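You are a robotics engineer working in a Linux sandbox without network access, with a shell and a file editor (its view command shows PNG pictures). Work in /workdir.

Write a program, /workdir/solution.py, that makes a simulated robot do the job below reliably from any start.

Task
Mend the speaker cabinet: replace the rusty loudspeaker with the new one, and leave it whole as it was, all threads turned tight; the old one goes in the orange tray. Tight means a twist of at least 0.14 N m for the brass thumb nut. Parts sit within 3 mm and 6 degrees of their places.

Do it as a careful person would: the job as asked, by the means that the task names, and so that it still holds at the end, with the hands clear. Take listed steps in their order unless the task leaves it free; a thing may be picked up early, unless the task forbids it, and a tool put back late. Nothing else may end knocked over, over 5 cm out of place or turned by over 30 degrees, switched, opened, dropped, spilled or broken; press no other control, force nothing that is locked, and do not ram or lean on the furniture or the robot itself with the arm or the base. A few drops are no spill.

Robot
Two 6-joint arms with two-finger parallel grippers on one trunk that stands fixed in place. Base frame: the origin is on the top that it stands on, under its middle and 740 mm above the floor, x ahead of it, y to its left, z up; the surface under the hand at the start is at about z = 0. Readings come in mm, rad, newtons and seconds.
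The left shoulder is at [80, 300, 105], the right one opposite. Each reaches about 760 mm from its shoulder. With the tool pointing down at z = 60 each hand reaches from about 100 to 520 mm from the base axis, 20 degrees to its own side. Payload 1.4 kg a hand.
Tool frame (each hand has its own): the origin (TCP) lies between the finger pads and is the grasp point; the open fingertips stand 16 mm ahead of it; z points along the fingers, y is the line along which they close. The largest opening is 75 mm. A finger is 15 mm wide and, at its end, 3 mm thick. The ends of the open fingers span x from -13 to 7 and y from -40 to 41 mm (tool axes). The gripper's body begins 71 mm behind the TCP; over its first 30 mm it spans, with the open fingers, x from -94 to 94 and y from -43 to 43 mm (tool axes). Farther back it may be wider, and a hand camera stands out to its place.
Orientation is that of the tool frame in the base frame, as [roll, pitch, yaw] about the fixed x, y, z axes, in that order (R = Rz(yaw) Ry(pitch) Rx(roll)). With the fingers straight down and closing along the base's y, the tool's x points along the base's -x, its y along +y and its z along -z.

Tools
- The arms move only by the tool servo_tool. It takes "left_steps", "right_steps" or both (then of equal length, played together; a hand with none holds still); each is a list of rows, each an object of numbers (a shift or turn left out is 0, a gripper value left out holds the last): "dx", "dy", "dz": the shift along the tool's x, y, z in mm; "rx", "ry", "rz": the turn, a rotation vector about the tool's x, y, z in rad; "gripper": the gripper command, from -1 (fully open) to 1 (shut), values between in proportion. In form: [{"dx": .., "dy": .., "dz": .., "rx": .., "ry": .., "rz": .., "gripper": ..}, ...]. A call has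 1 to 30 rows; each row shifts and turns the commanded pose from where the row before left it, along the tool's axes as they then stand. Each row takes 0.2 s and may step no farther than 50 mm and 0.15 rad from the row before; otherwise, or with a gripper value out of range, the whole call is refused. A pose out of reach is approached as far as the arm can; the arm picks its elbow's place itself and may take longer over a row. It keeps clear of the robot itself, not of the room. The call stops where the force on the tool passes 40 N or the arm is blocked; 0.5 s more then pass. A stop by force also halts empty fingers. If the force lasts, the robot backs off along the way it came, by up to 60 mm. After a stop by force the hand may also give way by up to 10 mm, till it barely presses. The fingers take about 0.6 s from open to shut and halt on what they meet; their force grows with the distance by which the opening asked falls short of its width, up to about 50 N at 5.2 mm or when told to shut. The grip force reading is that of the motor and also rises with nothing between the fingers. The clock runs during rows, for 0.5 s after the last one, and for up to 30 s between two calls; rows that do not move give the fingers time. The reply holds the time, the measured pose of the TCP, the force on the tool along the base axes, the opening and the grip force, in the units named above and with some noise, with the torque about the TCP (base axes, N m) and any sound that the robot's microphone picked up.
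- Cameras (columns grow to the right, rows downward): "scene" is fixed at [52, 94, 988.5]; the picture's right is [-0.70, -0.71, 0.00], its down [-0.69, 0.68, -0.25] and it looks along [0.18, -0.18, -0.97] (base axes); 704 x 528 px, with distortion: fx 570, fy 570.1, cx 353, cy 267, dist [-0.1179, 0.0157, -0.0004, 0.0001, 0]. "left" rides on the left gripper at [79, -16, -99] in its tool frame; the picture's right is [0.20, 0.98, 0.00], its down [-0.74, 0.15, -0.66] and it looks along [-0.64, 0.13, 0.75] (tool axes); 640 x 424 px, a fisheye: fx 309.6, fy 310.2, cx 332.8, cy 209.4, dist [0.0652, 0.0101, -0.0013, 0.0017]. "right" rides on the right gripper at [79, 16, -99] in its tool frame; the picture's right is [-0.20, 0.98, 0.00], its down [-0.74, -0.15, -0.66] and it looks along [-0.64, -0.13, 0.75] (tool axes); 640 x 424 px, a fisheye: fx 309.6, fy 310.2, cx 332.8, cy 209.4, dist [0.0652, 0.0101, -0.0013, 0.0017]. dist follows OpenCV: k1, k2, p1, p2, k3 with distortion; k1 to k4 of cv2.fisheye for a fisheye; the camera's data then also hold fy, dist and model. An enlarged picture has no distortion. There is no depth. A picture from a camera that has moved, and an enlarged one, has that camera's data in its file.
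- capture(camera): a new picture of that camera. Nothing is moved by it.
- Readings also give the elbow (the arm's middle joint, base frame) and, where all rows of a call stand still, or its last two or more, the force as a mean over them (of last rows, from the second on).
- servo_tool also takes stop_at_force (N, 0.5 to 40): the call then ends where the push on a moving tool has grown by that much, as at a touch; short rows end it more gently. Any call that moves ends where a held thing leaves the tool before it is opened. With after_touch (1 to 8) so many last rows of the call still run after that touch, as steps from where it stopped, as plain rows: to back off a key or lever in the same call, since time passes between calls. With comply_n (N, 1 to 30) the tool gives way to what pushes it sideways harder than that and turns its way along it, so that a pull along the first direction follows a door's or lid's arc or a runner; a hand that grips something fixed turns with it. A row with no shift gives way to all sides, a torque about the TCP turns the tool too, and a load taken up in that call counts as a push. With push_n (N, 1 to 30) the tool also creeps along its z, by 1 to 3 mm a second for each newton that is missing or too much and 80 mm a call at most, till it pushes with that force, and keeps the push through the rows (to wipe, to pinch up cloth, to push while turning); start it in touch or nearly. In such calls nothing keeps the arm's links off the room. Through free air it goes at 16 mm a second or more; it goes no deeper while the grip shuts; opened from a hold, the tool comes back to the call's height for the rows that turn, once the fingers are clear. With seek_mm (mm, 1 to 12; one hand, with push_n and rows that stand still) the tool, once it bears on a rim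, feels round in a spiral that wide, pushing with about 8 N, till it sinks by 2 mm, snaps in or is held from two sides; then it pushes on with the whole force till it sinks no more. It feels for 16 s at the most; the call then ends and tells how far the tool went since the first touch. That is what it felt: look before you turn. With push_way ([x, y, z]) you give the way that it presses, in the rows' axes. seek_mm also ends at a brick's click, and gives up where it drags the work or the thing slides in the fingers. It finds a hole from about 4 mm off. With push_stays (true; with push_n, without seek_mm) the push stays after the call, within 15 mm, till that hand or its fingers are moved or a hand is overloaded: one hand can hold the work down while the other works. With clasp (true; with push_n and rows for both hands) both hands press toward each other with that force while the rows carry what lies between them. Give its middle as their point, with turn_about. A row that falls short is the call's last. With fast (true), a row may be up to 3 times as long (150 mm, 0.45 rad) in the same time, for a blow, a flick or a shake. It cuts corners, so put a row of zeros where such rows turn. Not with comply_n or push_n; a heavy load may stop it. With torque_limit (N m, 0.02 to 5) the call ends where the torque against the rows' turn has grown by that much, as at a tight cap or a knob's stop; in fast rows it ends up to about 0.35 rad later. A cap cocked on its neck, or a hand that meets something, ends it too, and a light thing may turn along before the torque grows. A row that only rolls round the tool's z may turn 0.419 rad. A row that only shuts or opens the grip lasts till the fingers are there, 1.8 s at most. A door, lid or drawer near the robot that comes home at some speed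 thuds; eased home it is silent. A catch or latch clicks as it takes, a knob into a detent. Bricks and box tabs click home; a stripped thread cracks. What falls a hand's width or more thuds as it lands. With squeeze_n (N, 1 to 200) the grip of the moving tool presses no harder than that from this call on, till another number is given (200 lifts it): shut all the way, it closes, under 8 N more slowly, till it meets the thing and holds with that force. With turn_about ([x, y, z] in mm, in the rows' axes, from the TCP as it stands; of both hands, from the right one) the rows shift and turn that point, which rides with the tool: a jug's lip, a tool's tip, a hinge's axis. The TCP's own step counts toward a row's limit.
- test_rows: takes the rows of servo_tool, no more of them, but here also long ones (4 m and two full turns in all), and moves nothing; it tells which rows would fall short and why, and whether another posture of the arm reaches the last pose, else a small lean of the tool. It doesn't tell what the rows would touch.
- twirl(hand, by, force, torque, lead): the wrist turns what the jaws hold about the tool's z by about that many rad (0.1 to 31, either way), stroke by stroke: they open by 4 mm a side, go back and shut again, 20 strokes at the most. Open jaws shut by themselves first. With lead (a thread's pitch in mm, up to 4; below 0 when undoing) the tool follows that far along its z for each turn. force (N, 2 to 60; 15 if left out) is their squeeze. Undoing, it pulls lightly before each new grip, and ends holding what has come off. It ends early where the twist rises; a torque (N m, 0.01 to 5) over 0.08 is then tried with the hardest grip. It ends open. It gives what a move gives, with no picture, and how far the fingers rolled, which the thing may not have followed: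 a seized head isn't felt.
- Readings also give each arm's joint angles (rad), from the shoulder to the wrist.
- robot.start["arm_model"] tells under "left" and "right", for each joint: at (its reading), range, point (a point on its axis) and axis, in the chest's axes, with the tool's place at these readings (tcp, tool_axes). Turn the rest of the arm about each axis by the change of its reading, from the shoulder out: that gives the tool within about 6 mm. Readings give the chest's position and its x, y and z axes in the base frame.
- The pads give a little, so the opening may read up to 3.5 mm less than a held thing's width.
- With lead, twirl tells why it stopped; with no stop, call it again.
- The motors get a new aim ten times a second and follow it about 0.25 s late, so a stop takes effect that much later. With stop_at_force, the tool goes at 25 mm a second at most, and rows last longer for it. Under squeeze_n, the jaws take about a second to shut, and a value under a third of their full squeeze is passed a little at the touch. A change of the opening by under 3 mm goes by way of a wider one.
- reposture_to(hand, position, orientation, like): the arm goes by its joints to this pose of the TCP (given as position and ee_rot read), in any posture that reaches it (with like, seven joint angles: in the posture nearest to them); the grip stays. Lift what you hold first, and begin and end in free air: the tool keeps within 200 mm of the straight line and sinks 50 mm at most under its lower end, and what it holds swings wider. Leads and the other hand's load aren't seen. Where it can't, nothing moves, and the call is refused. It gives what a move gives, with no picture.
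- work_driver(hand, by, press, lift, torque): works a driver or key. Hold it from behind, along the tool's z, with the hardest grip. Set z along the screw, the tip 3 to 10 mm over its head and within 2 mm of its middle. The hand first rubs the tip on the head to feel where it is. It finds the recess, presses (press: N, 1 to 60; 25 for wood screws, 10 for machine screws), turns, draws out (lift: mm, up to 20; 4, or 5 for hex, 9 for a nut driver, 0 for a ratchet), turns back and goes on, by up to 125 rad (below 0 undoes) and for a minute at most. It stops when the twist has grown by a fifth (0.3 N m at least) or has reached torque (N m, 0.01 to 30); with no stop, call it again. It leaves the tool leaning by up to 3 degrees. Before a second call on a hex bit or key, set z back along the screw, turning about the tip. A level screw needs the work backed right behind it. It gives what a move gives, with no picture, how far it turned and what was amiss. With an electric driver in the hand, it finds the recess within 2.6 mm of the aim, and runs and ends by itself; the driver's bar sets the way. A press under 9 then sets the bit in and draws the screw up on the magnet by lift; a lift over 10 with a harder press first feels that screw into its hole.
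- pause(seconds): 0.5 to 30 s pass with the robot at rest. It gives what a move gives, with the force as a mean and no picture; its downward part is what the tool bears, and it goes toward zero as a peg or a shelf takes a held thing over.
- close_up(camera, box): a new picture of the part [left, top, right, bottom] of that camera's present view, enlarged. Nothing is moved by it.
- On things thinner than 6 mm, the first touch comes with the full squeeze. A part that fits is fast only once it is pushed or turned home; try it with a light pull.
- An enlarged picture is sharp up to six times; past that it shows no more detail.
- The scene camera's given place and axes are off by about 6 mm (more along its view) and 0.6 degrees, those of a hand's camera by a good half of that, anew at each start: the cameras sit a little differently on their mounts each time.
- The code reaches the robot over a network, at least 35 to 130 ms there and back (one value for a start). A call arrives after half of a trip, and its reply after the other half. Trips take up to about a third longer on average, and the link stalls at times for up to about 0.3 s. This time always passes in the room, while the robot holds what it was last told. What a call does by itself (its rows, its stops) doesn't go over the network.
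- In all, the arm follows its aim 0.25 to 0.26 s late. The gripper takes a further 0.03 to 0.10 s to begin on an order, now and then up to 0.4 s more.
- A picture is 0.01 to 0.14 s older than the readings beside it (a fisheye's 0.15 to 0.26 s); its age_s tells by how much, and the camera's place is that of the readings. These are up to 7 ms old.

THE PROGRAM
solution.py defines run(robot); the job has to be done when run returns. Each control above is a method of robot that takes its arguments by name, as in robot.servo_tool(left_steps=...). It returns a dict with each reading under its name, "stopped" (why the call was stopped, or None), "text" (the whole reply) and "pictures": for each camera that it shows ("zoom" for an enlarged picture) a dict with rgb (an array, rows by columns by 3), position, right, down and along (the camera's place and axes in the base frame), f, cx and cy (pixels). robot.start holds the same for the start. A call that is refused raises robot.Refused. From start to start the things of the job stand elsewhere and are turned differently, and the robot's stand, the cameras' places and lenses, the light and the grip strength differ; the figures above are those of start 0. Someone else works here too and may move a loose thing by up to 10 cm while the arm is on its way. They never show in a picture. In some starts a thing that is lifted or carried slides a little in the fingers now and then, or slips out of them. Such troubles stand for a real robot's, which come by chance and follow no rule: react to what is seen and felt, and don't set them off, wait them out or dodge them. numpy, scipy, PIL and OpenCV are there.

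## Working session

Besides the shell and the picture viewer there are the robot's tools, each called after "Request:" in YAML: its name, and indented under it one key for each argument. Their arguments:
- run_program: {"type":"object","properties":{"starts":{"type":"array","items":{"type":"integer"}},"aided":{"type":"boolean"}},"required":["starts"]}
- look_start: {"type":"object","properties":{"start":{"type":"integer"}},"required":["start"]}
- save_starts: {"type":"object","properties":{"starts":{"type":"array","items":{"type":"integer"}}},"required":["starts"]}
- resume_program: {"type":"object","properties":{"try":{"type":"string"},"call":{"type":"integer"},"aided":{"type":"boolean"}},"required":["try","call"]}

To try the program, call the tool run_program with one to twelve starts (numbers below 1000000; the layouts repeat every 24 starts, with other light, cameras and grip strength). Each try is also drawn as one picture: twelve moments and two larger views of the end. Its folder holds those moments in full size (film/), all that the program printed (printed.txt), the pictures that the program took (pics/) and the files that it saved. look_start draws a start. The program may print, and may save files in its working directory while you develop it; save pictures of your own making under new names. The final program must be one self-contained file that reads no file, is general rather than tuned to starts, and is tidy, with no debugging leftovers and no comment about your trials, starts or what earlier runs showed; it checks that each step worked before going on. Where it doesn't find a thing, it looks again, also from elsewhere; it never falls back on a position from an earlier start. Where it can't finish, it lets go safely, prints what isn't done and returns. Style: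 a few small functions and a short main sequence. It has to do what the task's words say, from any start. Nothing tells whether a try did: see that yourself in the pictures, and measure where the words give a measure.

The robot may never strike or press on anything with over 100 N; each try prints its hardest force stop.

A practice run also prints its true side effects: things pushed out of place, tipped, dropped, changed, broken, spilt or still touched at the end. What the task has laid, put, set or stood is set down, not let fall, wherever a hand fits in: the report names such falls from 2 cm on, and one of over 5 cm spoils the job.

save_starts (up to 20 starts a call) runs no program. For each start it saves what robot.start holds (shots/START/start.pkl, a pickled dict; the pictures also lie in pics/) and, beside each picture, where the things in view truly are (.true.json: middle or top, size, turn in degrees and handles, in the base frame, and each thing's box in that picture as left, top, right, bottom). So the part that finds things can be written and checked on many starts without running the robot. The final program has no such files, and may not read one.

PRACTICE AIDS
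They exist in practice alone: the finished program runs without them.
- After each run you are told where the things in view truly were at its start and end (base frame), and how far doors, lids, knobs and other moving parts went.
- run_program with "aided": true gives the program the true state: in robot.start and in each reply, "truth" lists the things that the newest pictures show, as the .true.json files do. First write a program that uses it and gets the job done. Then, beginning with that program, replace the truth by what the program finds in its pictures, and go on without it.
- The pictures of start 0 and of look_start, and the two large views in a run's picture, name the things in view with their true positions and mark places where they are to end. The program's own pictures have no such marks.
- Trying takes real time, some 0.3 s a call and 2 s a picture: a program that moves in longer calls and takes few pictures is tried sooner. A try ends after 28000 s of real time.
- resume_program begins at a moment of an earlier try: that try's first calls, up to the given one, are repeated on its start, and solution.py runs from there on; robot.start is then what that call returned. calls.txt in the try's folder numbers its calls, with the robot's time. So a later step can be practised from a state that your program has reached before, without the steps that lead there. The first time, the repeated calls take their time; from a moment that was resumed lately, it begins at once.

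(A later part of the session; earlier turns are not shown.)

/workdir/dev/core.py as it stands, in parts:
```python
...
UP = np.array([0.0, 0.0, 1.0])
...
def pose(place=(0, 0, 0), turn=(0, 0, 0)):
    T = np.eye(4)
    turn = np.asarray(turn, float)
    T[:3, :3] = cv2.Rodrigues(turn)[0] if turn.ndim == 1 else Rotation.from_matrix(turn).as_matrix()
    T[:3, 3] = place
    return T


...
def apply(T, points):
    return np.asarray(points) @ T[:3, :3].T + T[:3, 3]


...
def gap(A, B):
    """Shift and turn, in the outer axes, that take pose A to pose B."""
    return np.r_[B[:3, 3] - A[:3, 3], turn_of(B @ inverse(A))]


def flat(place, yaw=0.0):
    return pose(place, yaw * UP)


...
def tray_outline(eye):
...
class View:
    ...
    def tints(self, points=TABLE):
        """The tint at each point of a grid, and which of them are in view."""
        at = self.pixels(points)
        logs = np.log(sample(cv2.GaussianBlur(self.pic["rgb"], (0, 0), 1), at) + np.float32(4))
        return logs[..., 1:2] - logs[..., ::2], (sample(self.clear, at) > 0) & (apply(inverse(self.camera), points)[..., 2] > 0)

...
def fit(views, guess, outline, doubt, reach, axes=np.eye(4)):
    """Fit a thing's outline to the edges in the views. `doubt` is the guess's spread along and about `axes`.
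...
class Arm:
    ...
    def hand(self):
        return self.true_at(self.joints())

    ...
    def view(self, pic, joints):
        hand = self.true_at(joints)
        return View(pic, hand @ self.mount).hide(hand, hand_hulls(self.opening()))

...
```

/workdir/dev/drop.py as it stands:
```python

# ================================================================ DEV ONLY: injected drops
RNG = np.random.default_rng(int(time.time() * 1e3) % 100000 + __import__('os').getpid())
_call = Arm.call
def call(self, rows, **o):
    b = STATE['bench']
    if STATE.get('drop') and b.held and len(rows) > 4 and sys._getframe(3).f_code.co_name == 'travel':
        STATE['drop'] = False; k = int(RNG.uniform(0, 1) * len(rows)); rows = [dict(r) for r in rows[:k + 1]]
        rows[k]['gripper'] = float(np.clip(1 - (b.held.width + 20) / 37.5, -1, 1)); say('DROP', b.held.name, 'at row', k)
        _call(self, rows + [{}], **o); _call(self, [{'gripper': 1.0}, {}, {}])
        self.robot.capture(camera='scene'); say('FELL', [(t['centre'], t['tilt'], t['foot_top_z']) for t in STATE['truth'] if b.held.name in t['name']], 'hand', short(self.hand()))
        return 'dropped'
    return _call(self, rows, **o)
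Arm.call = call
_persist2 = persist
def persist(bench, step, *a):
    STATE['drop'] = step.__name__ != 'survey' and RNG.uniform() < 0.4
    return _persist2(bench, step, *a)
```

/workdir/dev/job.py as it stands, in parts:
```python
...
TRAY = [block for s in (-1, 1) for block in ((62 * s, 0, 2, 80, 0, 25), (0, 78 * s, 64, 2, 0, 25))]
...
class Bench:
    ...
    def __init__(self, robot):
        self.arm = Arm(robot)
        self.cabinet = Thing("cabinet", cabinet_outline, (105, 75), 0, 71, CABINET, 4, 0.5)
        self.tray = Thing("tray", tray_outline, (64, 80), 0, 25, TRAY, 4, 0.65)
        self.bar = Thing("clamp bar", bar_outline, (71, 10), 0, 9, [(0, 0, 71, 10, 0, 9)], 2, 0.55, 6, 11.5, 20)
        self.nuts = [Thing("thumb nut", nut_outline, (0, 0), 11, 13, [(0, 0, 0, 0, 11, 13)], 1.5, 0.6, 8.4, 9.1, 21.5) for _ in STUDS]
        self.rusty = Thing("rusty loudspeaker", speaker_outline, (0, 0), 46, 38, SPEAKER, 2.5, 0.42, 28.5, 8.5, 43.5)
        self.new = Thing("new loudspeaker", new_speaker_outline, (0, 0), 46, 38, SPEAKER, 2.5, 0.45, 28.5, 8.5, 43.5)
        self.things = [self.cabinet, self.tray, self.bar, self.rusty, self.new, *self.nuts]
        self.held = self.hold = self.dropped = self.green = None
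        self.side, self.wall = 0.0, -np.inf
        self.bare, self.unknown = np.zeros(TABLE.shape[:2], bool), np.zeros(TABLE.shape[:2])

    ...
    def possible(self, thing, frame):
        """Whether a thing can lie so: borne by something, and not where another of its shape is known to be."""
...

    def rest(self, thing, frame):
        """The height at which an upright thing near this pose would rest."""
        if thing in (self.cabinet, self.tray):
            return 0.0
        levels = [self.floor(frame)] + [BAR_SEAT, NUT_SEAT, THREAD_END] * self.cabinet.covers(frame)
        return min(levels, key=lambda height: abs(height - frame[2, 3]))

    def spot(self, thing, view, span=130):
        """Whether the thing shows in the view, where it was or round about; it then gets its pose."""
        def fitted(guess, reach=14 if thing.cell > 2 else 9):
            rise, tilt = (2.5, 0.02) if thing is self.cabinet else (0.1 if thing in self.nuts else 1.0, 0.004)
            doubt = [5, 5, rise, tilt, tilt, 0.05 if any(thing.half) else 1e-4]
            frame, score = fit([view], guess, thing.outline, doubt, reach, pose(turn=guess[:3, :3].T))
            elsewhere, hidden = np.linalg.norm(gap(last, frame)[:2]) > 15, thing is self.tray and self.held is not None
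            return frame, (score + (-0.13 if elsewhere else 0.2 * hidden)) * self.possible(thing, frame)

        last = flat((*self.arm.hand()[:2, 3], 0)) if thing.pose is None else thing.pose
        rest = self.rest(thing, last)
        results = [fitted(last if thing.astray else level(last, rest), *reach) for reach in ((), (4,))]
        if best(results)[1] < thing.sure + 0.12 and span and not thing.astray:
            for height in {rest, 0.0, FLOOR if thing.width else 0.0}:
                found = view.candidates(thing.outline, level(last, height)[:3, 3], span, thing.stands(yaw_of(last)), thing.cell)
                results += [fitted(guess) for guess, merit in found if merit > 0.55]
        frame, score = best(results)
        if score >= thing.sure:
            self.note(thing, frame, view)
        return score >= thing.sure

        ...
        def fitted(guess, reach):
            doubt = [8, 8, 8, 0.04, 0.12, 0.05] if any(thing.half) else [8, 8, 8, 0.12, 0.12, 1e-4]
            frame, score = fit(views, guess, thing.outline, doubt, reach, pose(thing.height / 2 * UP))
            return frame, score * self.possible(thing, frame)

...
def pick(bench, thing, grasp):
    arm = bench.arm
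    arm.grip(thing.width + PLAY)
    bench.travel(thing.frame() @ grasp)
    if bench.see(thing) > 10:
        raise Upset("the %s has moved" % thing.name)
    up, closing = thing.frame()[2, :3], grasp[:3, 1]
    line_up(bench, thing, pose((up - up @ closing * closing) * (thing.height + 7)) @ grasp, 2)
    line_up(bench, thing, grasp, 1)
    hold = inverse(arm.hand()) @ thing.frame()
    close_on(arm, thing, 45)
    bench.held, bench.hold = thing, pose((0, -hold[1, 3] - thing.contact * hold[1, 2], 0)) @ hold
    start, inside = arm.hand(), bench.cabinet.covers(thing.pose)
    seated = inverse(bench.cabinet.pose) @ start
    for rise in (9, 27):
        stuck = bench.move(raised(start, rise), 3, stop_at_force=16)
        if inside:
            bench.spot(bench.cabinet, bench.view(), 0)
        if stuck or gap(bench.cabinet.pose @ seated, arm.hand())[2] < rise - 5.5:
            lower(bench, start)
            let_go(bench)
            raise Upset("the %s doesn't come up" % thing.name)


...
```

```bash
cd /workdir; awk '/555.0  452  > find/,0' runs/026_start27/trace.txt | grep -v "spot tray" | head -50 | cut -c1-230; grep -n "^ *46[4-9] \|^ *47[0-5] " runs/026_start27/calls.txt | cut -c1-300
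```

```text
 555.0  452  > find rusty
 559.9  455   < travel [ 369.2 -321.7  115.  -138.2] = None [ 0.52 -0.93 -1.7 ] 
 559.9  456   < spot rusty  150 =  [0.86, 0.86] [ 367.3 -320.9    0.4 -176.4] true [367.0, -320.0, 19.0] -178.0 tilt 0
 559.9  456  < choose_grasp rusty Place[0. 0. 4. 0.] = [  5.4  -2.2  34.7 -22.5] lean 0.75 room 23
 559.9  456  > pick rusty [  5.4  -2.2  34.7 -22.5]
 570.7  458   < travel [ 361.8 -319.    35.2  161.1] = None [0.78 0.51 1.15] 
 570.7  459   < spot rusty  =  [0.69, 0.69] [ 368.4 -321.4    1.6 -176.4] true [367.0, -320.0, 19.0] -178.0 tilt 0
 572.1  461    < spot rusty  =  [0.64, 0.6] [ 368.5 -322.3    1.7 -176.4] true [367.0, -320.0, 19.0] -178.0 tilt 0
 572.1  461   < line_up rusty [  5.4  -2.2  79.7 -22.5] 2 = None [ 1.06 -0.46  0.22  0.12  0.07  0.17]
 574.6  463    < spot rusty  =  [0.64, 0.54] [ 369.3 -321.8    1.3 -176.4] true [367.0, -320.0, 19.0] -178.0 tilt 0
 575.6  465    < spot rusty  =  [0.6, 0.52] [ 369.4 -322.2    1.5 -176.4] true [367.0, -320.0, 19.0] -178.0 tilt 0
 575.6  465   < line_up rusty [  5.4  -2.2  34.7 -22.5] 1 = None [-0.02 -0.69  0.62 -0.36 -0.35 -0.12]
 583.0  471   lower [-0.2  0.7  0.9]0.6 [ 3.9 -0.8  0.2]2.0 [ 5.  -1.4 -1. ]7.1 [ 8.2 -1.9 -2. ]14.7
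 583.0  471   > let_go
 588.0  476  ! pick the rusty loudspeaker doesn't come up
 588.0  476  > find rusty
 592.6  479   < travel [ 383.6 -325.1  115.   152.6] = None [ 0.46 -0.16 -0.11] 
 592.6  480   < spot rusty  150 =  [0.89, 0.28] [ 376.8 -324.7    0.5 -176.9] true [377.0, -322.0, 19.0] -179.0 tilt 0
 592.6  480  < choose_grasp rusty Place[0. 0. 4. 0.] = [  5.4  -2.2  34.7 -22.5] lean 0.75 room 25
 592.6  480  > pick rusty [  5.4  -2.2  34.7 -22.5]
 604.1  482   < travel [ 371.4 -322.8   35.2  160.6] = None [ 0.42 -0.07  0.32] 
 604.1  483   < spot rusty  =  [0.71, 0.28] [ 378.6 -323.3    1.5 -176.9] true [377.0, -322.0, 19.0] -179.0 tilt 0
 605.6  485    < spot rusty  =  [0.62, 0.58] [ 378.2 -323.4    1.1 -176.9] true [377.0, -322.0, 19.0] -179.0 tilt 0
 605.6  485   < line_up rusty [  5.4  -2.2  79.7 -22.5] 2 = None [ 0.49 -0.   -0.38  0.02 -0.04 -0.06]
 608.1  487    < spot rusty  =  [0.64, 0.55] [ 379.1 -323.4    1.3 -176.9] true [377.0, -322.0, 19.0] -179.0 tilt 0
 609.0  489    < spot rusty  =  [0.61, 0.52] [ 379.4 -322.7    1.3 -176.9] true [377.0, -322.0, 19.0] -179.0 tilt 0
 609.0  489   < line_up rusty [  5.4  -2.2  34.7 -22.5] 1 = None [-0.03  0.73  0.99 -0.03  0.08 -0.08]
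 615.3  494   lower [-1.   0.4  0.7]-0.3 [ 3.5 -1.6  0.2]4.8 [ 6.2 -1.5 -0.9]10.2
 615.3  494   > let_go
 619.9  498  ! pick the rusty loudspeaker doesn't come up
 619.9  498  > find rusty
 625.1  501   < travel [ 391.2 -326.7  115.  -161.7] = None [ 0.91 -1.23 -0.63] 
 625.1  502   < spot rusty  150 =  [0.88, 0.3] [ 385.1 -325.1    0.6 -177.2] true [385.0, -324.0, 19.0] -179.0 tilt 0
 625.1  502  < choose_grasp rusty Place[0. 0. 4. 0.] = [  5.4  -2.2  34.7 -22.5] lean 0.75 room 24
 625.1  502  > pick rusty [  5.4  -2.2  34.7 -22.5]
 635.5  504   < travel [ 379.7 -323.1   35.3  160.3] = None [0.15 0.76 1.03] 
 635.5  505   < spot rusty  =  [0.7, 0.72] [ 386.3 -325.5    1.6 -177.2] true [385.0, -324.0, 19.0] -179.0 tilt 0
 637.0  507    < spot rusty  =  [0.61, 0.59] [ 386.7 -326.     2.2 -177.2] true [385.0, -324.0, 19.0] -179.0 tilt 0
 637.0  507   < line_up rusty [  5.4  -2.2  79.7 -22.5] 2 = None [-0.54 -1.32 -0.27  0.24 -0.    0.03]
 639.4  509    < spot rusty  =  [0.63, 0.55] [ 387.2 -326.6    1.2 -177.2] true [385.0, -324.0, 19.0] -179.0 tilt 0
 640.3  511    < spot rusty  =  [0.64, 0.53] [ 386.9 -326.7    1.3 -177.2] true [385.0, -324.0, 19.0] -179.0 tilt 0
 640.3  511   < line_up rusty [  5.4  -2.2  34.7 -22.5] 1 = None [-0.85 -0.27  0.26  0.01  0.35  0.01]
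 646.9  516   lower [-1.3  0.2  1. ]-0.1 [ 5.4 -1.5 -0.1]5.2 [ 5.7 -2.7 -0.9]9.2
 646.9  516   > let_go
 650.8  519  ! pick the rusty loudspeaker doesn't come up
 650.8  519  > find rusty
 656.0  522   < travel [ 397.9 -330.2  115.   106.1] = None [0.02 0.11 0.35] 
 656.0  523   < spot rusty  150 =  [0.88, 0.26] [ 391.5 -329.3    0.3 -177.4] true [392.0, -327.0, 19.0] -179.0 tilt 0
 656.0  523  < choose_grasp rusty Place[0. 0. 4. 0.] = [  2.2  -5.4  34.7 -67.5] lean 0.75 room 25
 656.0  523  > pick rusty [  2.2  -5.4  34.7 -67.5]
464:464 575.6 s servo_tool
465:465 575.6 s capture
466:466 577.0 s servo_tool
467:467 578.2 s servo_tool
468:468 579.4 s servo_tool
469:469 580.3 s servo_tool
470:470 581.6 s servo_tool
471:471 583.0 s servo_tool
472:472 583.7 s servo_tool
473:473 584.5 s servo_tool
474:474 585.2 s servo_tool
475:475 586.2 s servo_tool
```

```bash
cd /workdir/dev; python3 - <<'E'
s=open('job.py').read()
old=s[s.index('        def fitted(guess, reach=14 if'):s.index('        last = flat((*self.arm.hand()[:2, 3], 0))')]
new='''        def fitted(guess, reach=14 if thing.cell > 2 else 9):
            rise, tilt = (0.1 if thing in self.nuts else 1.0, 0.004) if thing.width else (2.5, 0.02)
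            doubt = [5, 5, rise, tilt, tilt, 0.05 if any(thing.half) else 1e-4]
            frame, score = fit([view], guess, thing.outline, doubt, reach, pose(turn=guess[:3, :3].T))
            if thing is self.tray:
                score = (score + 0.2 * bool(self.held)) * self.orange(view, frame)
            elsewhere = np.linalg.norm(gap(last, frame)[:2]) > 15
            return frame, (score - 0.13 * elsewhere) * self.possible(thing, frame)

'''
s=s.replace(old,new)
s=s.replace('''    def rest(self, thing, frame):''','''    def orange(self, view, frame):
        """Whether a tray at this pose is orange inside."""
        tint, shown = view.tints(apply(frame, tray_outline(100 * UP)[None, :, :3] * (0.85, 0.85, 0.5)))
        return (shown & (tint[..., 0] < self.green[0] - 0.52)).sum() > 0.5 * shown.sum()

    def rest(self, thing, frame):''')
s=s.replace('25, TRAY, 4, 0.65)','25, TRAY, 4, 0.62)')
s=s.replace("arm.hand())[2] < rise - 5.5:","arm.hand())[2] < rise - (5.5 if thing in bench.nuts else 9.5):")
open('job.py','w').write(s)
E
grep -n "self.held = self.hold\|bool(self.held)" job.py; ./mk core.py job.py hook.py drop.py
```

```text
118:        self.held = self.hold = self.dropped = self.green = None
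189:                score = (score + 0.2 * bool(self.held)) * self.orange(view, frame)
```

Request:
run_program:
  starts: [27,26,29,32,33,34,36,40,41,42]
  aided: true

```text
start 27: the program ran to its end; ended at 266 s after 202 calls; force stops 0; side effects: none; picture: runs/027_start27/film.png
truly, at the start (base frame, mm): speaker cabinet middle [246.0, -111.0, 36.0], turned -86.0 degrees; new loudspeaker middle [250.0, -330.0, 19.0], turned 177.0 degrees; clamp bar middle [246.0, -111.0, 53.0], turned -86.0 degrees; brass thumb nut middle [242.0, -51.0, 64.0], turned -86.0 degrees; brass thumb nut middle [250.0, -171.0, 64.0], turned -86.0 degrees; rusty loudspeaker middle [246.0, -111.0, 30.0], turned -86.0 degrees; orange tray top [285.0, 97.0, 4.0], turned -90.0 degrees; purple coil middle [412.0, 300.0, 36.0], turned -80.0 degrees; fuse plug middle [348.0, 300.0, 23.0], turned -90.0 degrees; green coil middle [476.0, 300.0, 36.0], turned -65.0 degrees; black fluted knob middle [412.0, 230.0, 30.0], turned -90.0 degrees; voltage plug middle [348.0, 230.0, 23.0], turned -90.0 degrees; yellow coil middle [476.0, 230.0, 36.0], turned -110.0 degrees; coil block middle [350.0, 265.0, 10.0], turned -90.0 degrees; dial bulb middle [284.0, 300.0, 27.0], turned -90.0 degrees; dial bulb middle [284.0, 230.0, 27.0], turned -90.0 degrees
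truly, at the end (base frame, mm): speaker cabinet middle [246.0, -111.0, 36.0], turned -86.0 degrees; new loudspeaker middle [250.0, -330.0, 19.0], turned 177.0 degrees; clamp bar middle [246.0, -111.0, 53.0], turned -86.0 degrees; brass thumb nut middle [189.0, -66.0, 22.0], turned -1.0 degrees; brass thumb nut middle [250.0, -171.0, 64.0], turned -86.0 degrees; rusty loudspeaker middle [246.0, -111.0, 30.0], turned -86.0 degrees; orange tray top [285.0, 97.0, 4.0], turned -90.0 degrees; purple coil middle [412.0, 300.0, 36.0], turned -80.0 degrees; fuse plug middle [348.0, 300.0, 23.0], turned -90.0 degrees; green coil middle [476.0, 300.0, 36.0], turned -65.0 degrees; black fluted knob middle [412.0, 230.0, 30.0], turned -90.0 degrees; voltage plug middle [348.0, 230.0, 23.0], turned -90.0 degrees; yellow coil middle [476.0, 230.0, 36.0], turned -110.0 degrees; coil block middle [350.0, 265.0, 10.0], turned -90.0 degrees; dial bulb middle [284.0, 300.0, 27.0], turned -90.0 degrees; dial bulb middle [284.0, 230.0, 27.0], turned -90.0 degrees
Starting over: the thumb nut slipped out of the fingers
Stopped: there is no room to take the thumb nut. Not done: take off a thumb nut; take off a thumb nut; take off the clamp bar; put the rusty loudspeaker in the tray; seat the new loudspeaker; put the clamp bar on; screw a thumb nut tight; screw a thumb nut tight.

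start 26: the program ran to its end; ended at 770 s after 418 calls; force stops 0; side effects: none; picture: runs/027_start26/film.png
truly, at the start (base frame, mm): speaker cabinet middle [234.0, -351.0, 36.0], turned -97.0 degrees; new loudspeaker middle [207.0, -583.0, 19.0], turned -92.0 degrees; clamp bar middle [234.0, -351.0, 53.0], turned -97.0 degrees; brass thumb nut middle [241.0, -292.0, 64.0], turned -97.0 degrees; brass thumb nut middle [227.0, -411.0, 64.0], turned -97.0 degrees; rusty loudspeaker middle [234.0, -351.0, 30.0], turned -97.0 degrees; orange tray top [235.0, -153.0, 4.0], turned -90.0 degrees; loudspeaker leaflet middle [535.0, -303.0, 133.0], turned -89.0 degrees; valve radio chassis middle [250.0, 270.0, 44.0], turned -90.0 degrees; valve chassis leaflet middle [584.0, 270.0, 133.0], turned -90.0 degrees; orange tray middle [235.0, -153.0, 13.0], turned -90.0 degrees; green coil middle [426.0, 50.0, 36.0], turned -65.0 degrees; purple coil middle [362.0, 50.0, 36.0], turned -80.0 degrees; fuse plug middle [298.0, 50.0, 23.0], turned -90.0 degrees; yellow coil middle [426.0, -20.0, 36.0], turned -110.0 degrees; black fluted knob middle [362.0, -20.0, 30.0], turned -90.0 degrees
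truly, at the end (base frame, mm): speaker cabinet middle [233.0, -349.0, 36.0], turned -96.0 degrees; new loudspeaker middle [207.0, -583.0, 19.0], turned -92.0 degrees; clamp bar middle [233.0, -349.0, 53.0], turned -96.0 degrees; brass thumb nut middle [289.0, -311.0, 22.0], turned 78.0 degrees; brass thumb nut middle [227.0, -409.0, 64.0], turned -96.0 degrees; rusty loudspeaker middle [233.0, -349.0, 30.0], turned -96.0 degrees; orange tray top [235.0, -153.0, 4.0], turned -90.0 degrees; orange tray middle [235.0, -153.0, 13.0], turned -90.0 degrees; valve radio chassis middle [250.0, 270.0, 44.0], turned -90.0 degrees; valve chassis leaflet middle [584.0, 270.0, 133.0], turned -90.0 degrees; dial bulb middle [234.0, -20.0, 27.0], turned -90.0 degrees; green coil middle [426.0, 50.0, 36.0], turned -65.0 degrees; purple coil middle [362.0, 50.0, 36.0], turned -80.0 degrees; voltage plug middle [298.0, -20.0, 23.0], turned -90.0 degrees; brown fluted knob middle [170.0, -20.0, 30.0], turned -90.0 degrees; black fluted knob middle [362.0, -20.0, 30.0], turned -90.0 degrees
Starting over: the thumb nut slipped out of the fingers
Starting over: the thumb nut isn't where it was
Starting over: the thumb nut isn't where it was
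Starting over: the thumb nut isn't where it was
Starting over: the thumb nut isn't where it was
Starting over: the thumb nut isn't where it was
Starting over: the thumb nut isn't where it was
Starting over: the thumb nut isn't where it was
Starting over: the thumb nut isn't where it was
Starting over: the thumb nut isn't where it was
Starting over: the thumb nut isn't where it was
Starting over: the thumb nut isn't where it was
Stopped: it failed again and again. Not done: take off a thumb nut; take off a thumb nut; take off the clamp bar; put the rusty loudspeaker in the tray; seat the new loudspeaker; put the clamp bar on; screw a thumb nut tight; screw a thumb nut tight.

start 29: the program ran to its end; ended at 948 s after 676 calls; force stops 0; side effects: none; picture: runs/027_start29/film.png
truly, at the start (base frame, mm): speaker cabinet middle [364.0, -401.0, 36.0], turned -77.0 degrees; new loudspeaker middle [145.0, -564.0, 19.0], turned 173.0 degrees; clamp bar middle [364.0, -401.0, 53.0], turned -77.0 degrees; brass thumb nut middle [350.0, -342.0, 64.0], turned -77.0 degrees; brass thumb nut middle [378.0, -459.0, 64.0], turned -77.0 degrees; rusty loudspeaker middle [364.0, -401.0, 30.0], turned -77.0 degrees; orange tray top [235.0, -153.0, 4.0], turned -90.0 degrees; valve radio chassis middle [250.0, 270.0, 44.0], turned -90.0 degrees; valve chassis leaflet middle [584.0, 270.0, 133.0], turned -90.0 degrees; loudspeaker leaflet middle [584.0, -340.0, 133.0], turned -90.0 degrees; orange tray middle [235.0, -153.0, 13.0], turned -90.0 degrees; green coil middle [426.0, 50.0, 36.0], turned -65.0 degrees; purple coil middle [362.0, 50.0, 36.0], turned -80.0 degrees; fuse plug middle [298.0, 50.0, 23.0], turned -90.0 degrees; yellow coil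 middle [426.0, -20.0, 36.0], turned -110.0 degrees; black fluted knob middle [362.0, -20.0, 30.0], turned -90.0 degrees
truly, at the end (base frame, mm): speaker cabinet middle [366.0, -399.0, 36.0], turned -78.0 degrees; new loudspeaker middle [366.0, -400.0, 30.0], turned -140.0 degrees; clamp bar middle [313.0, -416.0, 20.0], turned -78.0 degrees; brass thumb nut middle [243.0, -414.0, 7.0], turned 108.0 degrees; brass thumb nut middle [251.0, -463.0, 7.0], turned 26.0 degrees; rusty loudspeaker middle [235.0, -153.0, 23.0], turned 45.0 degrees; orange tray top [235.0, -153.0, 4.0], turned -90.0 degrees; orange tray middle [235.0, -153.0, 13.0], turned -90.0 degrees; valve radio chassis middle [250.0, 270.0, 44.0], turned -90.0 degrees; valve chassis leaflet middle [584.0, 270.0, 133.0], turned -90.0 degrees; dial bulb middle [234.0, -20.0, 27.0], turned -90.0 degrees; green coil middle [426.0, 50.0, 36.0], turned -65.0 degrees; purple coil middle [362.0, 50.0, 36.0], turned -80.0 degrees; voltage plug middle [298.0, -20.0, 23.0], turned -90.0 degrees; brown fluted knob middle [170.0, -20.0, 30.0], turned -90.0 degrees; black fluted knob middle [362.0, -20.0, 30.0], turned -90.0 degrees
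Starting over: the thumb nut slipped out of the fingers
Starting over: something is in the way at the thumb nut
Starting over: the new loudspeaker slipped out of the fingers
Starting over: the clamp bar slipped out of the fingers
Starting over: the clamp bar isn't where it was
Starting over: the clamp bar isn't where it was
Starting over: the clamp bar has moved
Stopped: there is no room to take the clamp bar. Not done: put the clamp bar on; screw a thumb nut tight; screw a thumb nut tight.

start 32: the program ran to its end; ended at 1121 s after 926 calls; force stops 0; side effects: none; picture: runs/027_start32/film.png
truly, at the start (base frame, mm): speaker cabinet middle [386.0, -307.0, 36.0], turned -97.0 degrees; new loudspeaker middle [150.0, -505.0, 19.0], turned -53.0 degrees; clamp bar middle [386.0, -307.0, 53.0], turned -97.0 degrees; brass thumb nut middle [393.0, -247.0, 64.0], turned -97.0 degrees; brass thumb nut middle [379.0, -366.0, 64.0], turned -97.0 degrees; rusty loudspeaker middle [386.0, -307.0, 30.0], turned -97.0 degrees; orange tray top [285.0, -103.0, 4.0], turned -90.0 degrees; valve radio chassis middle [300.0, 320.0, 44.0], turned -90.0 degrees; purple coil middle [412.0, 100.0, 36.0], turned -80.0 degrees; loudspeaker leaflet middle [614.0, -334.0, 133.0], turned -90.0 degrees; fuse plug middle [348.0, 100.0, 23.0], turned -90.0 degrees; green coil middle [476.0, 100.0, 36.0], turned -65.0 degrees; valve chassis leaflet middle [634.0, 320.0, 133.0], turned -90.0 degrees; dial bulb middle [284.0, 100.0, 27.0], turned -90.0 degrees; orange tray middle [285.0, -103.0, 13.0], turned -90.0 degrees; coil block middle [350.0, 65.0, 10.0], turned -90.0 degrees
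truly, at the end (base frame, mm): speaker cabinet middle [388.0, -307.0, 36.0], turned -97.0 degrees; new loudspeaker middle [387.0, -307.0, 30.0], turned -37.0 degrees; clamp bar middle [388.0, -307.0, 53.0], turned -97.0 degrees; brass thumb nut middle [395.0, -247.0, 64.0], turned 74.0 degrees; brass thumb nut middle [380.0, -366.0, 64.0], turned -54.0 degrees; rusty loudspeaker middle [284.0, -105.0, 23.0], turned 13.0 degrees; orange tray top [285.0, -103.0, 4.0], turned -90.0 degrees; valve radio chassis middle [300.0, 320.0, 44.0], turned -90.0 degrees; orange tray middle [285.0, -103.0, 13.0], turned -90.0 degrees; purple coil middle [412.0, 100.0, 36.0], turned -80.0 degrees; fuse plug middle [348.0, 100.0, 23.0], turned -90.0 degrees; green coil middle [476.0, 100.0, 36.0], turned -65.0 degrees; valve chassis leaflet middle [634.0, 320.0, 133.0], turned -90.0 degrees; dial bulb middle [284.0, 100.0, 27.0], turned -90.0 degrees; coil block middle [350.0, 65.0, 10.0], turned -90.0 degrees; brown fluted knob middle [220.0, 100.0, 30.0], turned -90.0 degrees
Starting over: the thumb nut slipped out of the fingers
Starting over: the rusty loudspeaker slipped out of the fingers
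Starting over: the new loudspeaker slipped out of the fingers

start 33: the program ran to its end; ended at 1133 s after 958 calls; force stops 0; side effects: none; picture: runs/027_start33/film.png
truly, at the start (base frame, mm): speaker cabinet middle [306.0, -363.0, 36.0], turned -81.0 degrees; new loudspeaker middle [330.0, -579.0, 19.0], turned -165.0 degrees; clamp bar middle [306.0, -363.0, 53.0], turned -81.0 degrees; brass thumb nut middle [297.0, -304.0, 64.0], turned -81.0 degrees; brass thumb nut middle [315.0, -422.0, 64.0], turned -81.0 degrees; rusty loudspeaker middle [306.0, -363.0, 30.0], turned -81.0 degrees; orange tray top [285.0, -153.0, 4.0], turned -90.0 degrees; valve radio chassis middle [300.0, 270.0, 44.0], turned -90.0 degrees; valve chassis leaflet middle [634.0, 270.0, 133.0], turned -90.0 degrees; purple coil middle [412.0, 50.0, 36.0], turned -80.0 degrees; fuse plug middle [348.0, 50.0, 23.0], turned -90.0 degrees; green coil middle [476.0, 50.0, 36.0], turned -65.0 degrees; dial bulb middle [284.0, 50.0, 27.0], turned -90.0 degrees; coil block middle [350.0, 15.0, 10.0], turned -90.0 degrees; brown fluted knob middle [220.0, 50.0, 30.0], turned -90.0 degrees; black fluted knob middle [412.0, -20.0, 30.0], turned -90.0 degrees
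truly, at the end (base frame, mm): speaker cabinet middle [306.0, -362.0, 36.0], turned -81.0 degrees; new loudspeaker middle [305.0, -362.0, 30.0], turned -142.0 degrees; clamp bar middle [305.0, -361.0, 53.0], turned -81.0 degrees; brass thumb nut middle [297.0, -303.0, 64.0], turned 86.0 degrees; brass thumb nut middle [315.0, -421.0, 64.0], turned 29.0 degrees; rusty loudspeaker middle [285.0, -153.0, 23.0], turned -46.0 degrees; orange tray top [286.0, -153.0, 4.0], turned -90.0 degrees; valve radio chassis middle [300.0, 270.0, 44.0], turned -90.0 degrees; orange tray middle [286.0, -153.0, 13.0], turned -90.0 degrees; valve chassis leaflet middle [634.0, 270.0, 133.0], turned -90.0 degrees; purple coil middle [412.0, 50.0, 36.0], turned -80.0 degrees; brown fluted knob middle [220.0, -20.0, 30.0], turned -90.0 degrees; dial bulb middle [284.0, -20.0, 27.0], turned -90.0 degrees; fuse plug middle [348.0, 50.0, 23.0], turned -90.0 degrees; green coil middle [476.0, 50.0, 36.0], turned -65.0 degrees; voltage plug middle [348.0, -20.0, 23.0], turned -90.0 degrees
Starting over: the clamp bar slipped out of the fingers
Starting over: the rusty loudspeaker slipped out of the fingers
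Starting over: the new loudspeaker slipped out of the fingers
Starting over: the thumb nut slipped out of the fingers

start 34: the program ran to its end; ended at 1174 s after 799 calls; force stops 0; side effects: none; picture: runs/027_start34/film.png
truly, at the start (base frame, mm): speaker cabinet middle [320.0, -362.0, 36.0], turned -91.0 degrees; new loudspeaker middle [220.0, -574.0, 19.0], turned 45.0 degrees; clamp bar middle [320.0, -362.0, 53.0], turned -91.0 degrees; brass thumb nut middle [322.0, -302.0, 64.0], turned -91.0 degrees; brass thumb nut middle [319.0, -422.0, 64.0], turned -91.0 degrees; rusty loudspeaker middle [320.0, -362.0, 30.0], turned -91.0 degrees; orange tray top [285.0, -153.0, 4.0], turned -90.0 degrees; valve radio chassis middle [300.0, 270.0, 44.0], turned -90.0 degrees; loudspeaker leaflet middle [575.0, -406.0, 133.0], turned -99.0 degrees; orange tray middle [285.0, -153.0, 13.0], turned -90.0 degrees; valve chassis leaflet middle [634.0, 270.0, 133.0], turned -90.0 degrees; purple coil middle [412.0, 50.0, 36.0], turned -80.0 degrees; fuse plug middle [348.0, 50.0, 23.0], turned -90.0 degrees; green coil middle [476.0, 50.0, 36.0], turned -65.0 degrees; dial bulb middle [284.0, 50.0, 27.0], turned -90.0 degrees; black fluted knob middle [412.0, -20.0, 30.0], turned -90.0 degrees
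truly, at the end (base frame, mm): speaker cabinet middle [320.0, -362.0, 36.0], turned -91.0 degrees; new loudspeaker middle [321.0, -362.0, 30.0], turned 26.0 degrees; clamp bar middle [321.0, -362.0, 54.0], turned -91.0 degrees; brass thumb nut middle [292.0, -332.0, 25.0], turned 178.0 degrees; brass thumb nut middle [318.0, -519.0, 7.0], turned 101.0 degrees; rusty loudspeaker middle [285.0, -152.0, 23.0], turned -167.0 degrees; orange tray top [285.0, -153.0, 4.0], turned -90.0 degrees; valve radio chassis middle [300.0, 270.0, 44.0], turned -90.0 degrees; orange tray middle [285.0, -153.0, 13.0], turned -90.0 degrees; valve chassis leaflet middle [634.0, 270.0, 133.0], turned -90.0 degrees; purple coil middle [412.0, 50.0, 36.0], turned -80.0 degrees; brown fluted knob middle [220.0, -20.0, 30.0], turned -90.0 degrees; dial bulb middle [284.0, -20.0, 27.0], turned -90.0 degrees; fuse plug middle [348.0, 50.0, 23.0], turned -90.0 degrees; green coil middle [476.0, 50.0, 36.0], turned -65.0 degrees; voltage plug middle [348.0, -20.0, 23.0], turned -90.0 degrees
Starting over: the clamp bar slipped out of the fingers
Starting over: the rusty loudspeaker slipped out of the fingers
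Starting over: the clamp bar slipped out of the fingers
Starting over: the thumb nut slipped out of the fingers
Starting over: the thumb nut isn't where it was
Starting over: the thumb nut isn't where it was
Starting over: the thumb nut isn't where it was
Starting over: the thumb nut isn't where it was
Starting over: something is in the way at the thumb nut
Starting over: the thumb nut isn't where it was
Starting over: the thumb nut isn't where it was
Starting over: the thumb nut isn't where it was
Starting over: something is in the way at the thumb nut
Starting over: something is in the way at the thumb nut
Starting over: the thumb nut isn't where it was
Stopped: it failed again and again. Not done: screw a thumb nut tight; screw a thumb nut tight.

start 36: the program ran to its end; ended at 1146 s after 863 calls; force stops 0; side effects: none; picture: runs/027_start36/film.png
truly, at the start (base frame, mm): speaker cabinet middle [280.0, -359.0, 36.0], turned -91.0 degrees; new loudspeaker middle [281.0, -553.0, 19.0], turned 26.0 degrees; clamp bar middle [280.0, -359.0, 53.0], turned -91.0 degrees; brass thumb nut middle [281.0, -299.0, 64.0], turned -91.0 degrees; brass thumb nut middle [279.0, -419.0, 64.0], turned -91.0 degrees; rusty loudspeaker middle [280.0, -359.0, 30.0], turned -91.0 degrees; orange tray top [285.0, -153.0, 4.0], turned -90.0 degrees; valve radio chassis middle [300.0, 270.0, 44.0], turned -90.0 degrees; loudspeaker leaflet middle [494.0, -452.0, 133.0], turned -96.0 degrees; orange tray middle [285.0, -153.0, 13.0], turned -90.0 degrees; valve chassis leaflet middle [634.0, 270.0, 133.0], turned -90.0 degrees; purple coil middle [412.0, 50.0, 36.0], turned -80.0 degrees; fuse plug middle [348.0, 50.0, 23.0], turned -90.0 degrees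; green coil middle [476.0, 50.0, 36.0], turned -65.0 degrees; dial bulb middle [284.0, 50.0, 27.0], turned -90.0 degrees; black fluted knob middle [412.0, -20.0, 30.0], turned -90.0 degrees
truly, at the end (base frame, mm): speaker cabinet middle [281.0, -358.0, 36.0], turned -91.0 degrees; new loudspeaker middle [281.0, -357.0, 30.0], turned 32.0 degrees; clamp bar middle [281.0, -357.0, 53.0], turned -92.0 degrees; brass thumb nut middle [282.0, -298.0, 64.0], turned 94.0 degrees; brass thumb nut middle [262.0, -423.0, 18.0], turned -96.0 degrees; rusty loudspeaker middle [284.0, -152.0, 23.0], turned -30.0 degrees; orange tray top [285.0, -151.0, 4.0], turned -90.0 degrees; valve radio chassis middle [300.0, 270.0, 44.0], turned -90.0 degrees; loudspeaker leaflet middle [494.0, -452.0, 133.0], turned -96.0 degrees; valve chassis leaflet middle [634.0, 270.0, 133.0], turned -90.0 degrees; purple coil middle [412.0, 50.0, 36.0], turned -80.0 degrees; fuse plug middle [348.0, 50.0, 23.0], turned -90.0 degrees; green coil middle [476.0, 50.0, 36.0], turned -65.0 degrees; orange tray middle [285.0, -151.0, 13.0], turned -90.0 degrees; dial bulb middle [284.0, 50.0, 27.0], turned -90.0 degrees; coil block middle [350.0, 15.0, 10.0], turned -90.0 degrees
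Starting over: the thumb nut slipped out of the fingers
Starting over: the rusty loudspeaker slipped out of the fingers
Starting over: the new loudspeaker slipped out of the fingers
Starting over: the thumb nut slipped out of the fingers
Starting over: the thumb nut isn't where it was
Starting over: the thumb nut isn't where it was
Starting over: the thumb nut isn't where it was
Starting over: the thumb nut isn't where it was
Starting over: the thumb nut isn't where it was
Starting over: the thumb nut isn't where it was
p.r_[step[:3, 3], turn_of(step)]))))
                                                                                             ~~~~~~~^^^^^^
  File "solution.py", line 53, in turn_of
    return Rotation.from_matrix(T[:3, :3]).as_rotvec()
           ~~~~~~~~~~~~~~~~~~~~^^^^^^^^^^^
  File "scipy/spatial/transform/_rotation.pyx", line 1143, in scipy.spatial.transform._rotation.Rotation.from_matrix
ValueError: Non-positive determinant (left-handed or null coordinate frame) in rotation matrix 0: [[ 8.21e+37  1.41e+36 -5.08e+37]
 [ 7.17e+35  1.24e+34 -4.43e+35]
 [-5.07e+37 -8.74e+35  3.14e+37]].

start 40: the program ran to its end; ended at 817 s after 528 calls; force stops 0; side effects: none; picture: runs/027_start40/film.png
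truly, at the start (base frame, mm): speaker cabinet middle [211.0, -116.0, 36.0], turned -76.0 degrees; new loudspeaker middle [364.0, -330.0, 19.0], turned -82.0 degrees; clamp bar middle [211.0, -116.0, 53.0], turned -76.0 degrees; brass thumb nut middle [196.0, -57.0, 64.0], turned -76.0 degrees; brass thumb nut middle [225.0, -174.0, 64.0], turned -76.0 degrees; rusty loudspeaker middle [211.0, -116.0, 30.0], turned -76.0 degrees; orange tray top [285.0, 97.0, 4.0], turned -90.0 degrees; purple coil middle [412.0, 300.0, 36.0], turned -80.0 degrees; fuse plug middle [348.0, 300.0, 23.0], turned -90.0 degrees; green coil middle [476.0, 300.0, 36.0], turned -65.0 degrees; black fluted knob middle [412.0, 230.0, 30.0], turned -90.0 degrees; voltage plug middle [348.0, 230.0, 23.0], turned -90.0 degrees; yellow coil middle [476.0, 230.0, 36.0], turned -110.0 degrees; coil block middle [350.0, 265.0, 10.0], turned -90.0 degrees; dial bulb middle [284.0, 300.0, 27.0], turned -90.0 degrees; dial bulb middle [284.0, 230.0, 27.0], turned -90.0 degrees
truly, at the end (base frame, mm): speaker cabinet middle [212.0, -115.0, 36.0], turned -77.0 degrees; new loudspeaker middle [364.0, -330.0, 19.0], turned -82.0 degrees; clamp bar middle [328.0, -143.0, 10.0], turned -73.0 degrees; brass thumb nut middle [344.0, -105.0, 7.0], turned 113.0 degrees; brass thumb nut middle [257.0, -261.0, 7.0], turned 21.0 degrees; rusty loudspeaker middle [212.0, -115.0, 30.0], turned -77.0 degrees; orange tray top [285.0, 97.0, 4.0], turned -90.0 degrees; purple coil middle [412.0, 300.0, 36.0], turned -80.0 degrees; fuse plug middle [348.0, 300.0, 23.0], turned -90.0 degrees; green coil middle [476.0, 300.0, 36.0], turned -65.0 degrees; black fluted knob middle [412.0, 230.0, 30.0], turned -90.0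 degrees; voltage plug middle [348.0, 230.0, 23.0], turned -90.0 degrees; yellow coil middle [476.0, 230.0, 36.0], turned -110.0 degrees; coil block middle [350.0, 265.0, 10.0], turned -90.0 degrees; dial bulb middle [284.0, 300.0, 27.0], turned -90.0 degrees; dial bulb middle [284.0, 230.0, 27.0], turned -90.0 degrees
Starting over: the clamp bar slipped out of the fingers
Starting over: the clamp bar isn't where it was
Starting over: the clamp bar isn't where it was
Starting over: the clamp bar isn't where it was
Starting over: the clamp bar isn't where it was
Starting over: the clamp bar isn't where it was
Starting over: the clamp bar isn't where it was
Starting over: the clamp bar isn't where it was
Starting over: the clamp bar isn't where it was
Starting over: the clamp bar isn't where it was
Starting over: the clamp bar isn't where it was
Starting over: the clamp bar has moved
Stopped: it failed again and again. Not done: take off the clamp bar; put the rusty loudspeaker in the tray; seat the new loudspeaker; put the clamp bar on; screw a thumb nut tight; screw a thumb nut tight.

start 41: the program ran to its end; ended at 492 s after 387 calls; force stops 0; side effects: none; picture: runs/027_start41/film.png
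truly, at the start (base frame, mm): speaker cabinet middle [315.0, -316.0, 36.0], turned -83.0 degrees; new loudspeaker middle [234.0, -508.0, 19.0], turned -116.0 degrees; clamp bar middle [315.0, -316.0, 53.0], turned -83.0 degrees; brass thumb nut middle [307.0, -257.0, 64.0], turned -83.0 degrees; brass thumb nut middle [323.0, -376.0, 64.0], turned -83.0 degrees; rusty loudspeaker middle [315.0, -316.0, 30.0], turned -83.0 degrees; orange tray top [235.0, -103.0, 4.0], turned -90.0 degrees; loudspeaker leaflet middle [531.0, -363.0, 133.0], turned -93.0 degrees; valve radio chassis middle [250.0, 320.0, 44.0], turned -90.0 degrees; valve chassis leaflet middle [584.0, 320.0, 133.0], turned -90.0 degrees; green coil middle [426.0, 100.0, 36.0], turned -65.0 degrees; purple coil middle [362.0, 100.0, 36.0], turned -80.0 degrees; fuse plug middle [298.0, 100.0, 23.0], turned -90.0 degrees; coil block middle [300.0, 65.0, 10.0], turned -90.0 degrees; yellow coil middle [426.0, 30.0, 36.0], turned -110.0 degrees; orange tray middle [235.0, -103.0, 13.0], turned -90.0 degrees
truly, at the end (base frame, mm): speaker cabinet middle [319.0, -314.0, 36.0], turned -84.0 degrees; new loudspeaker middle [234.0, -508.0, 19.0], turned -116.0 degrees; clamp bar middle [245.0, -430.0, 5.0], turned -52.0 degrees; brass thumb nut middle [196.0, -410.0, 7.0], turned -25.0 degrees; brass thumb nut middle [340.0, -470.0, 7.0], turned 112.0 degrees; rusty loudspeaker middle [319.0, -314.0, 30.0], turned -84.0 degrees; orange tray top [235.0, -103.0, 4.0], turned -90.0 degrees; valve radio chassis middle [250.0, 320.0, 44.0], turned -90.0 degrees; valve chassis leaflet middle [584.0, 320.0, 133.0], turned -90.0 degrees; orange tray middle [235.0, -103.0, 13.0], turned -90.0 degrees;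 green coil middle [426.0, 100.0, 36.0], turned -65.0 degrees; purple coil middle [362.0, 100.0, 36.0], turned -80.0 degrees; fuse plug middle [298.0, 100.0, 23.0], turned -90.0 degrees; dial bulb middle [234.0, 100.0, 27.0], turned -90.0 degrees; coil block middle [300.0, 65.0, 10.0], turned -90.0 degrees; yellow coil middle [426.0, 30.0, 36.0], turned -110.0 degrees
Starting over: the clamp bar slipped out of the fingers
Stopped: there is no room to take the clamp bar. Not done: take off the clamp bar; put the rusty loudspeaker in the tray; seat the new loudspeaker; put the clamp bar on; screw a thumb nut tight; screw a thumb nut tight.

start 42: the program ran to its end; ended at 1369 s after 1088 calls; force stops 0; side effects: none; picture: runs/027_start42/film.png
truly, at the start (base frame, mm): speaker cabinet middle [346.0, -202.0, 36.0], turned -102.0 degrees; new loudspeaker middle [201.0, -398.0, 19.0], turned 67.0 degrees; clamp bar middle [346.0, -202.0, 53.0], turned -102.0 degrees; brass thumb nut middle [359.0, -143.0, 64.0], turned -102.0 degrees; brass thumb nut middle [334.0, -261.0, 64.0], turned -102.0 degrees; rusty loudspeaker middle [346.0, -202.0, 30.0], turned -102.0 degrees; orange tray top [285.0, -3.0, 4.0], turned -90.0 degrees; purple coil middle [412.0, 200.0, 36.0], turned -80.0 degrees; fuse plug middle [348.0, 200.0, 23.0], turned -90.0 degrees; green coil middle [476.0, 200.0, 36.0], turned -65.0 degrees; valve radio chassis middle [300.0, 420.0, 44.0], turned -90.0 degrees; dial bulb middle [284.0, 200.0, 27.0], turned -90.0 degrees; coil block middle [350.0, 165.0, 10.0], turned -90.0 degrees; black fluted knob middle [412.0, 130.0, 30.0], turned -90.0 degrees; voltage plug middle [348.0, 130.0, 23.0], turned -90.0 degrees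; yellow coil middle [476.0, 130.0, 36.0], turned -110.0 degrees
truly, at the end (base frame, mm): speaker cabinet middle [347.0, -202.0, 36.0], turned -102.0 degrees; new loudspeaker middle [347.0, -201.0, 30.0], turned -165.0 degrees; clamp bar middle [347.0, -202.0, 53.0], turned -102.0 degrees; brass thumb nut middle [360.0, -143.0, 64.0], turned -54.0 degrees; brass thumb nut middle [334.0, -261.0, 64.0], turned -64.0 degrees; rusty loudspeaker middle [285.0, -3.0, 23.0], turned -135.0 degrees; orange tray top [285.0, -3.0, 4.0], turned -90.0 degrees; purple coil middle [412.0, 200.0, 36.0], turned -80.0 degrees; fuse plug middle [348.0, 200.0, 23.0], turned -90.0 degrees; green coil middle [476.0, 200.0, 36.0], turned -65.0 degrees; valve radio chassis middle [300.0, 420.0, 44.0], turned -90.0 degrees; dial bulb middle [284.0, 200.0, 27.0], turned -90.0 degrees; coil block middle [350.0, 165.0, 10.0], turned -90.0 degrees; black fluted knob middle [412.0, 130.0, 30.0], turned -90.0 degrees; voltage plug middle [348.0, 130.0, 23.0], turned -90.0 degrees; yellow coil middle [476.0, 130.0, 36.0], turned -110.0 degrees
Starting over: the thumb nut isn't where it was
Starting over: the thumb nut isn't where it was
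Starting over: the thumb nut slipped out of the fingers
Starting over: the thumb nut isn't where it was
Starting over: something is in the way at the thumb nut
```

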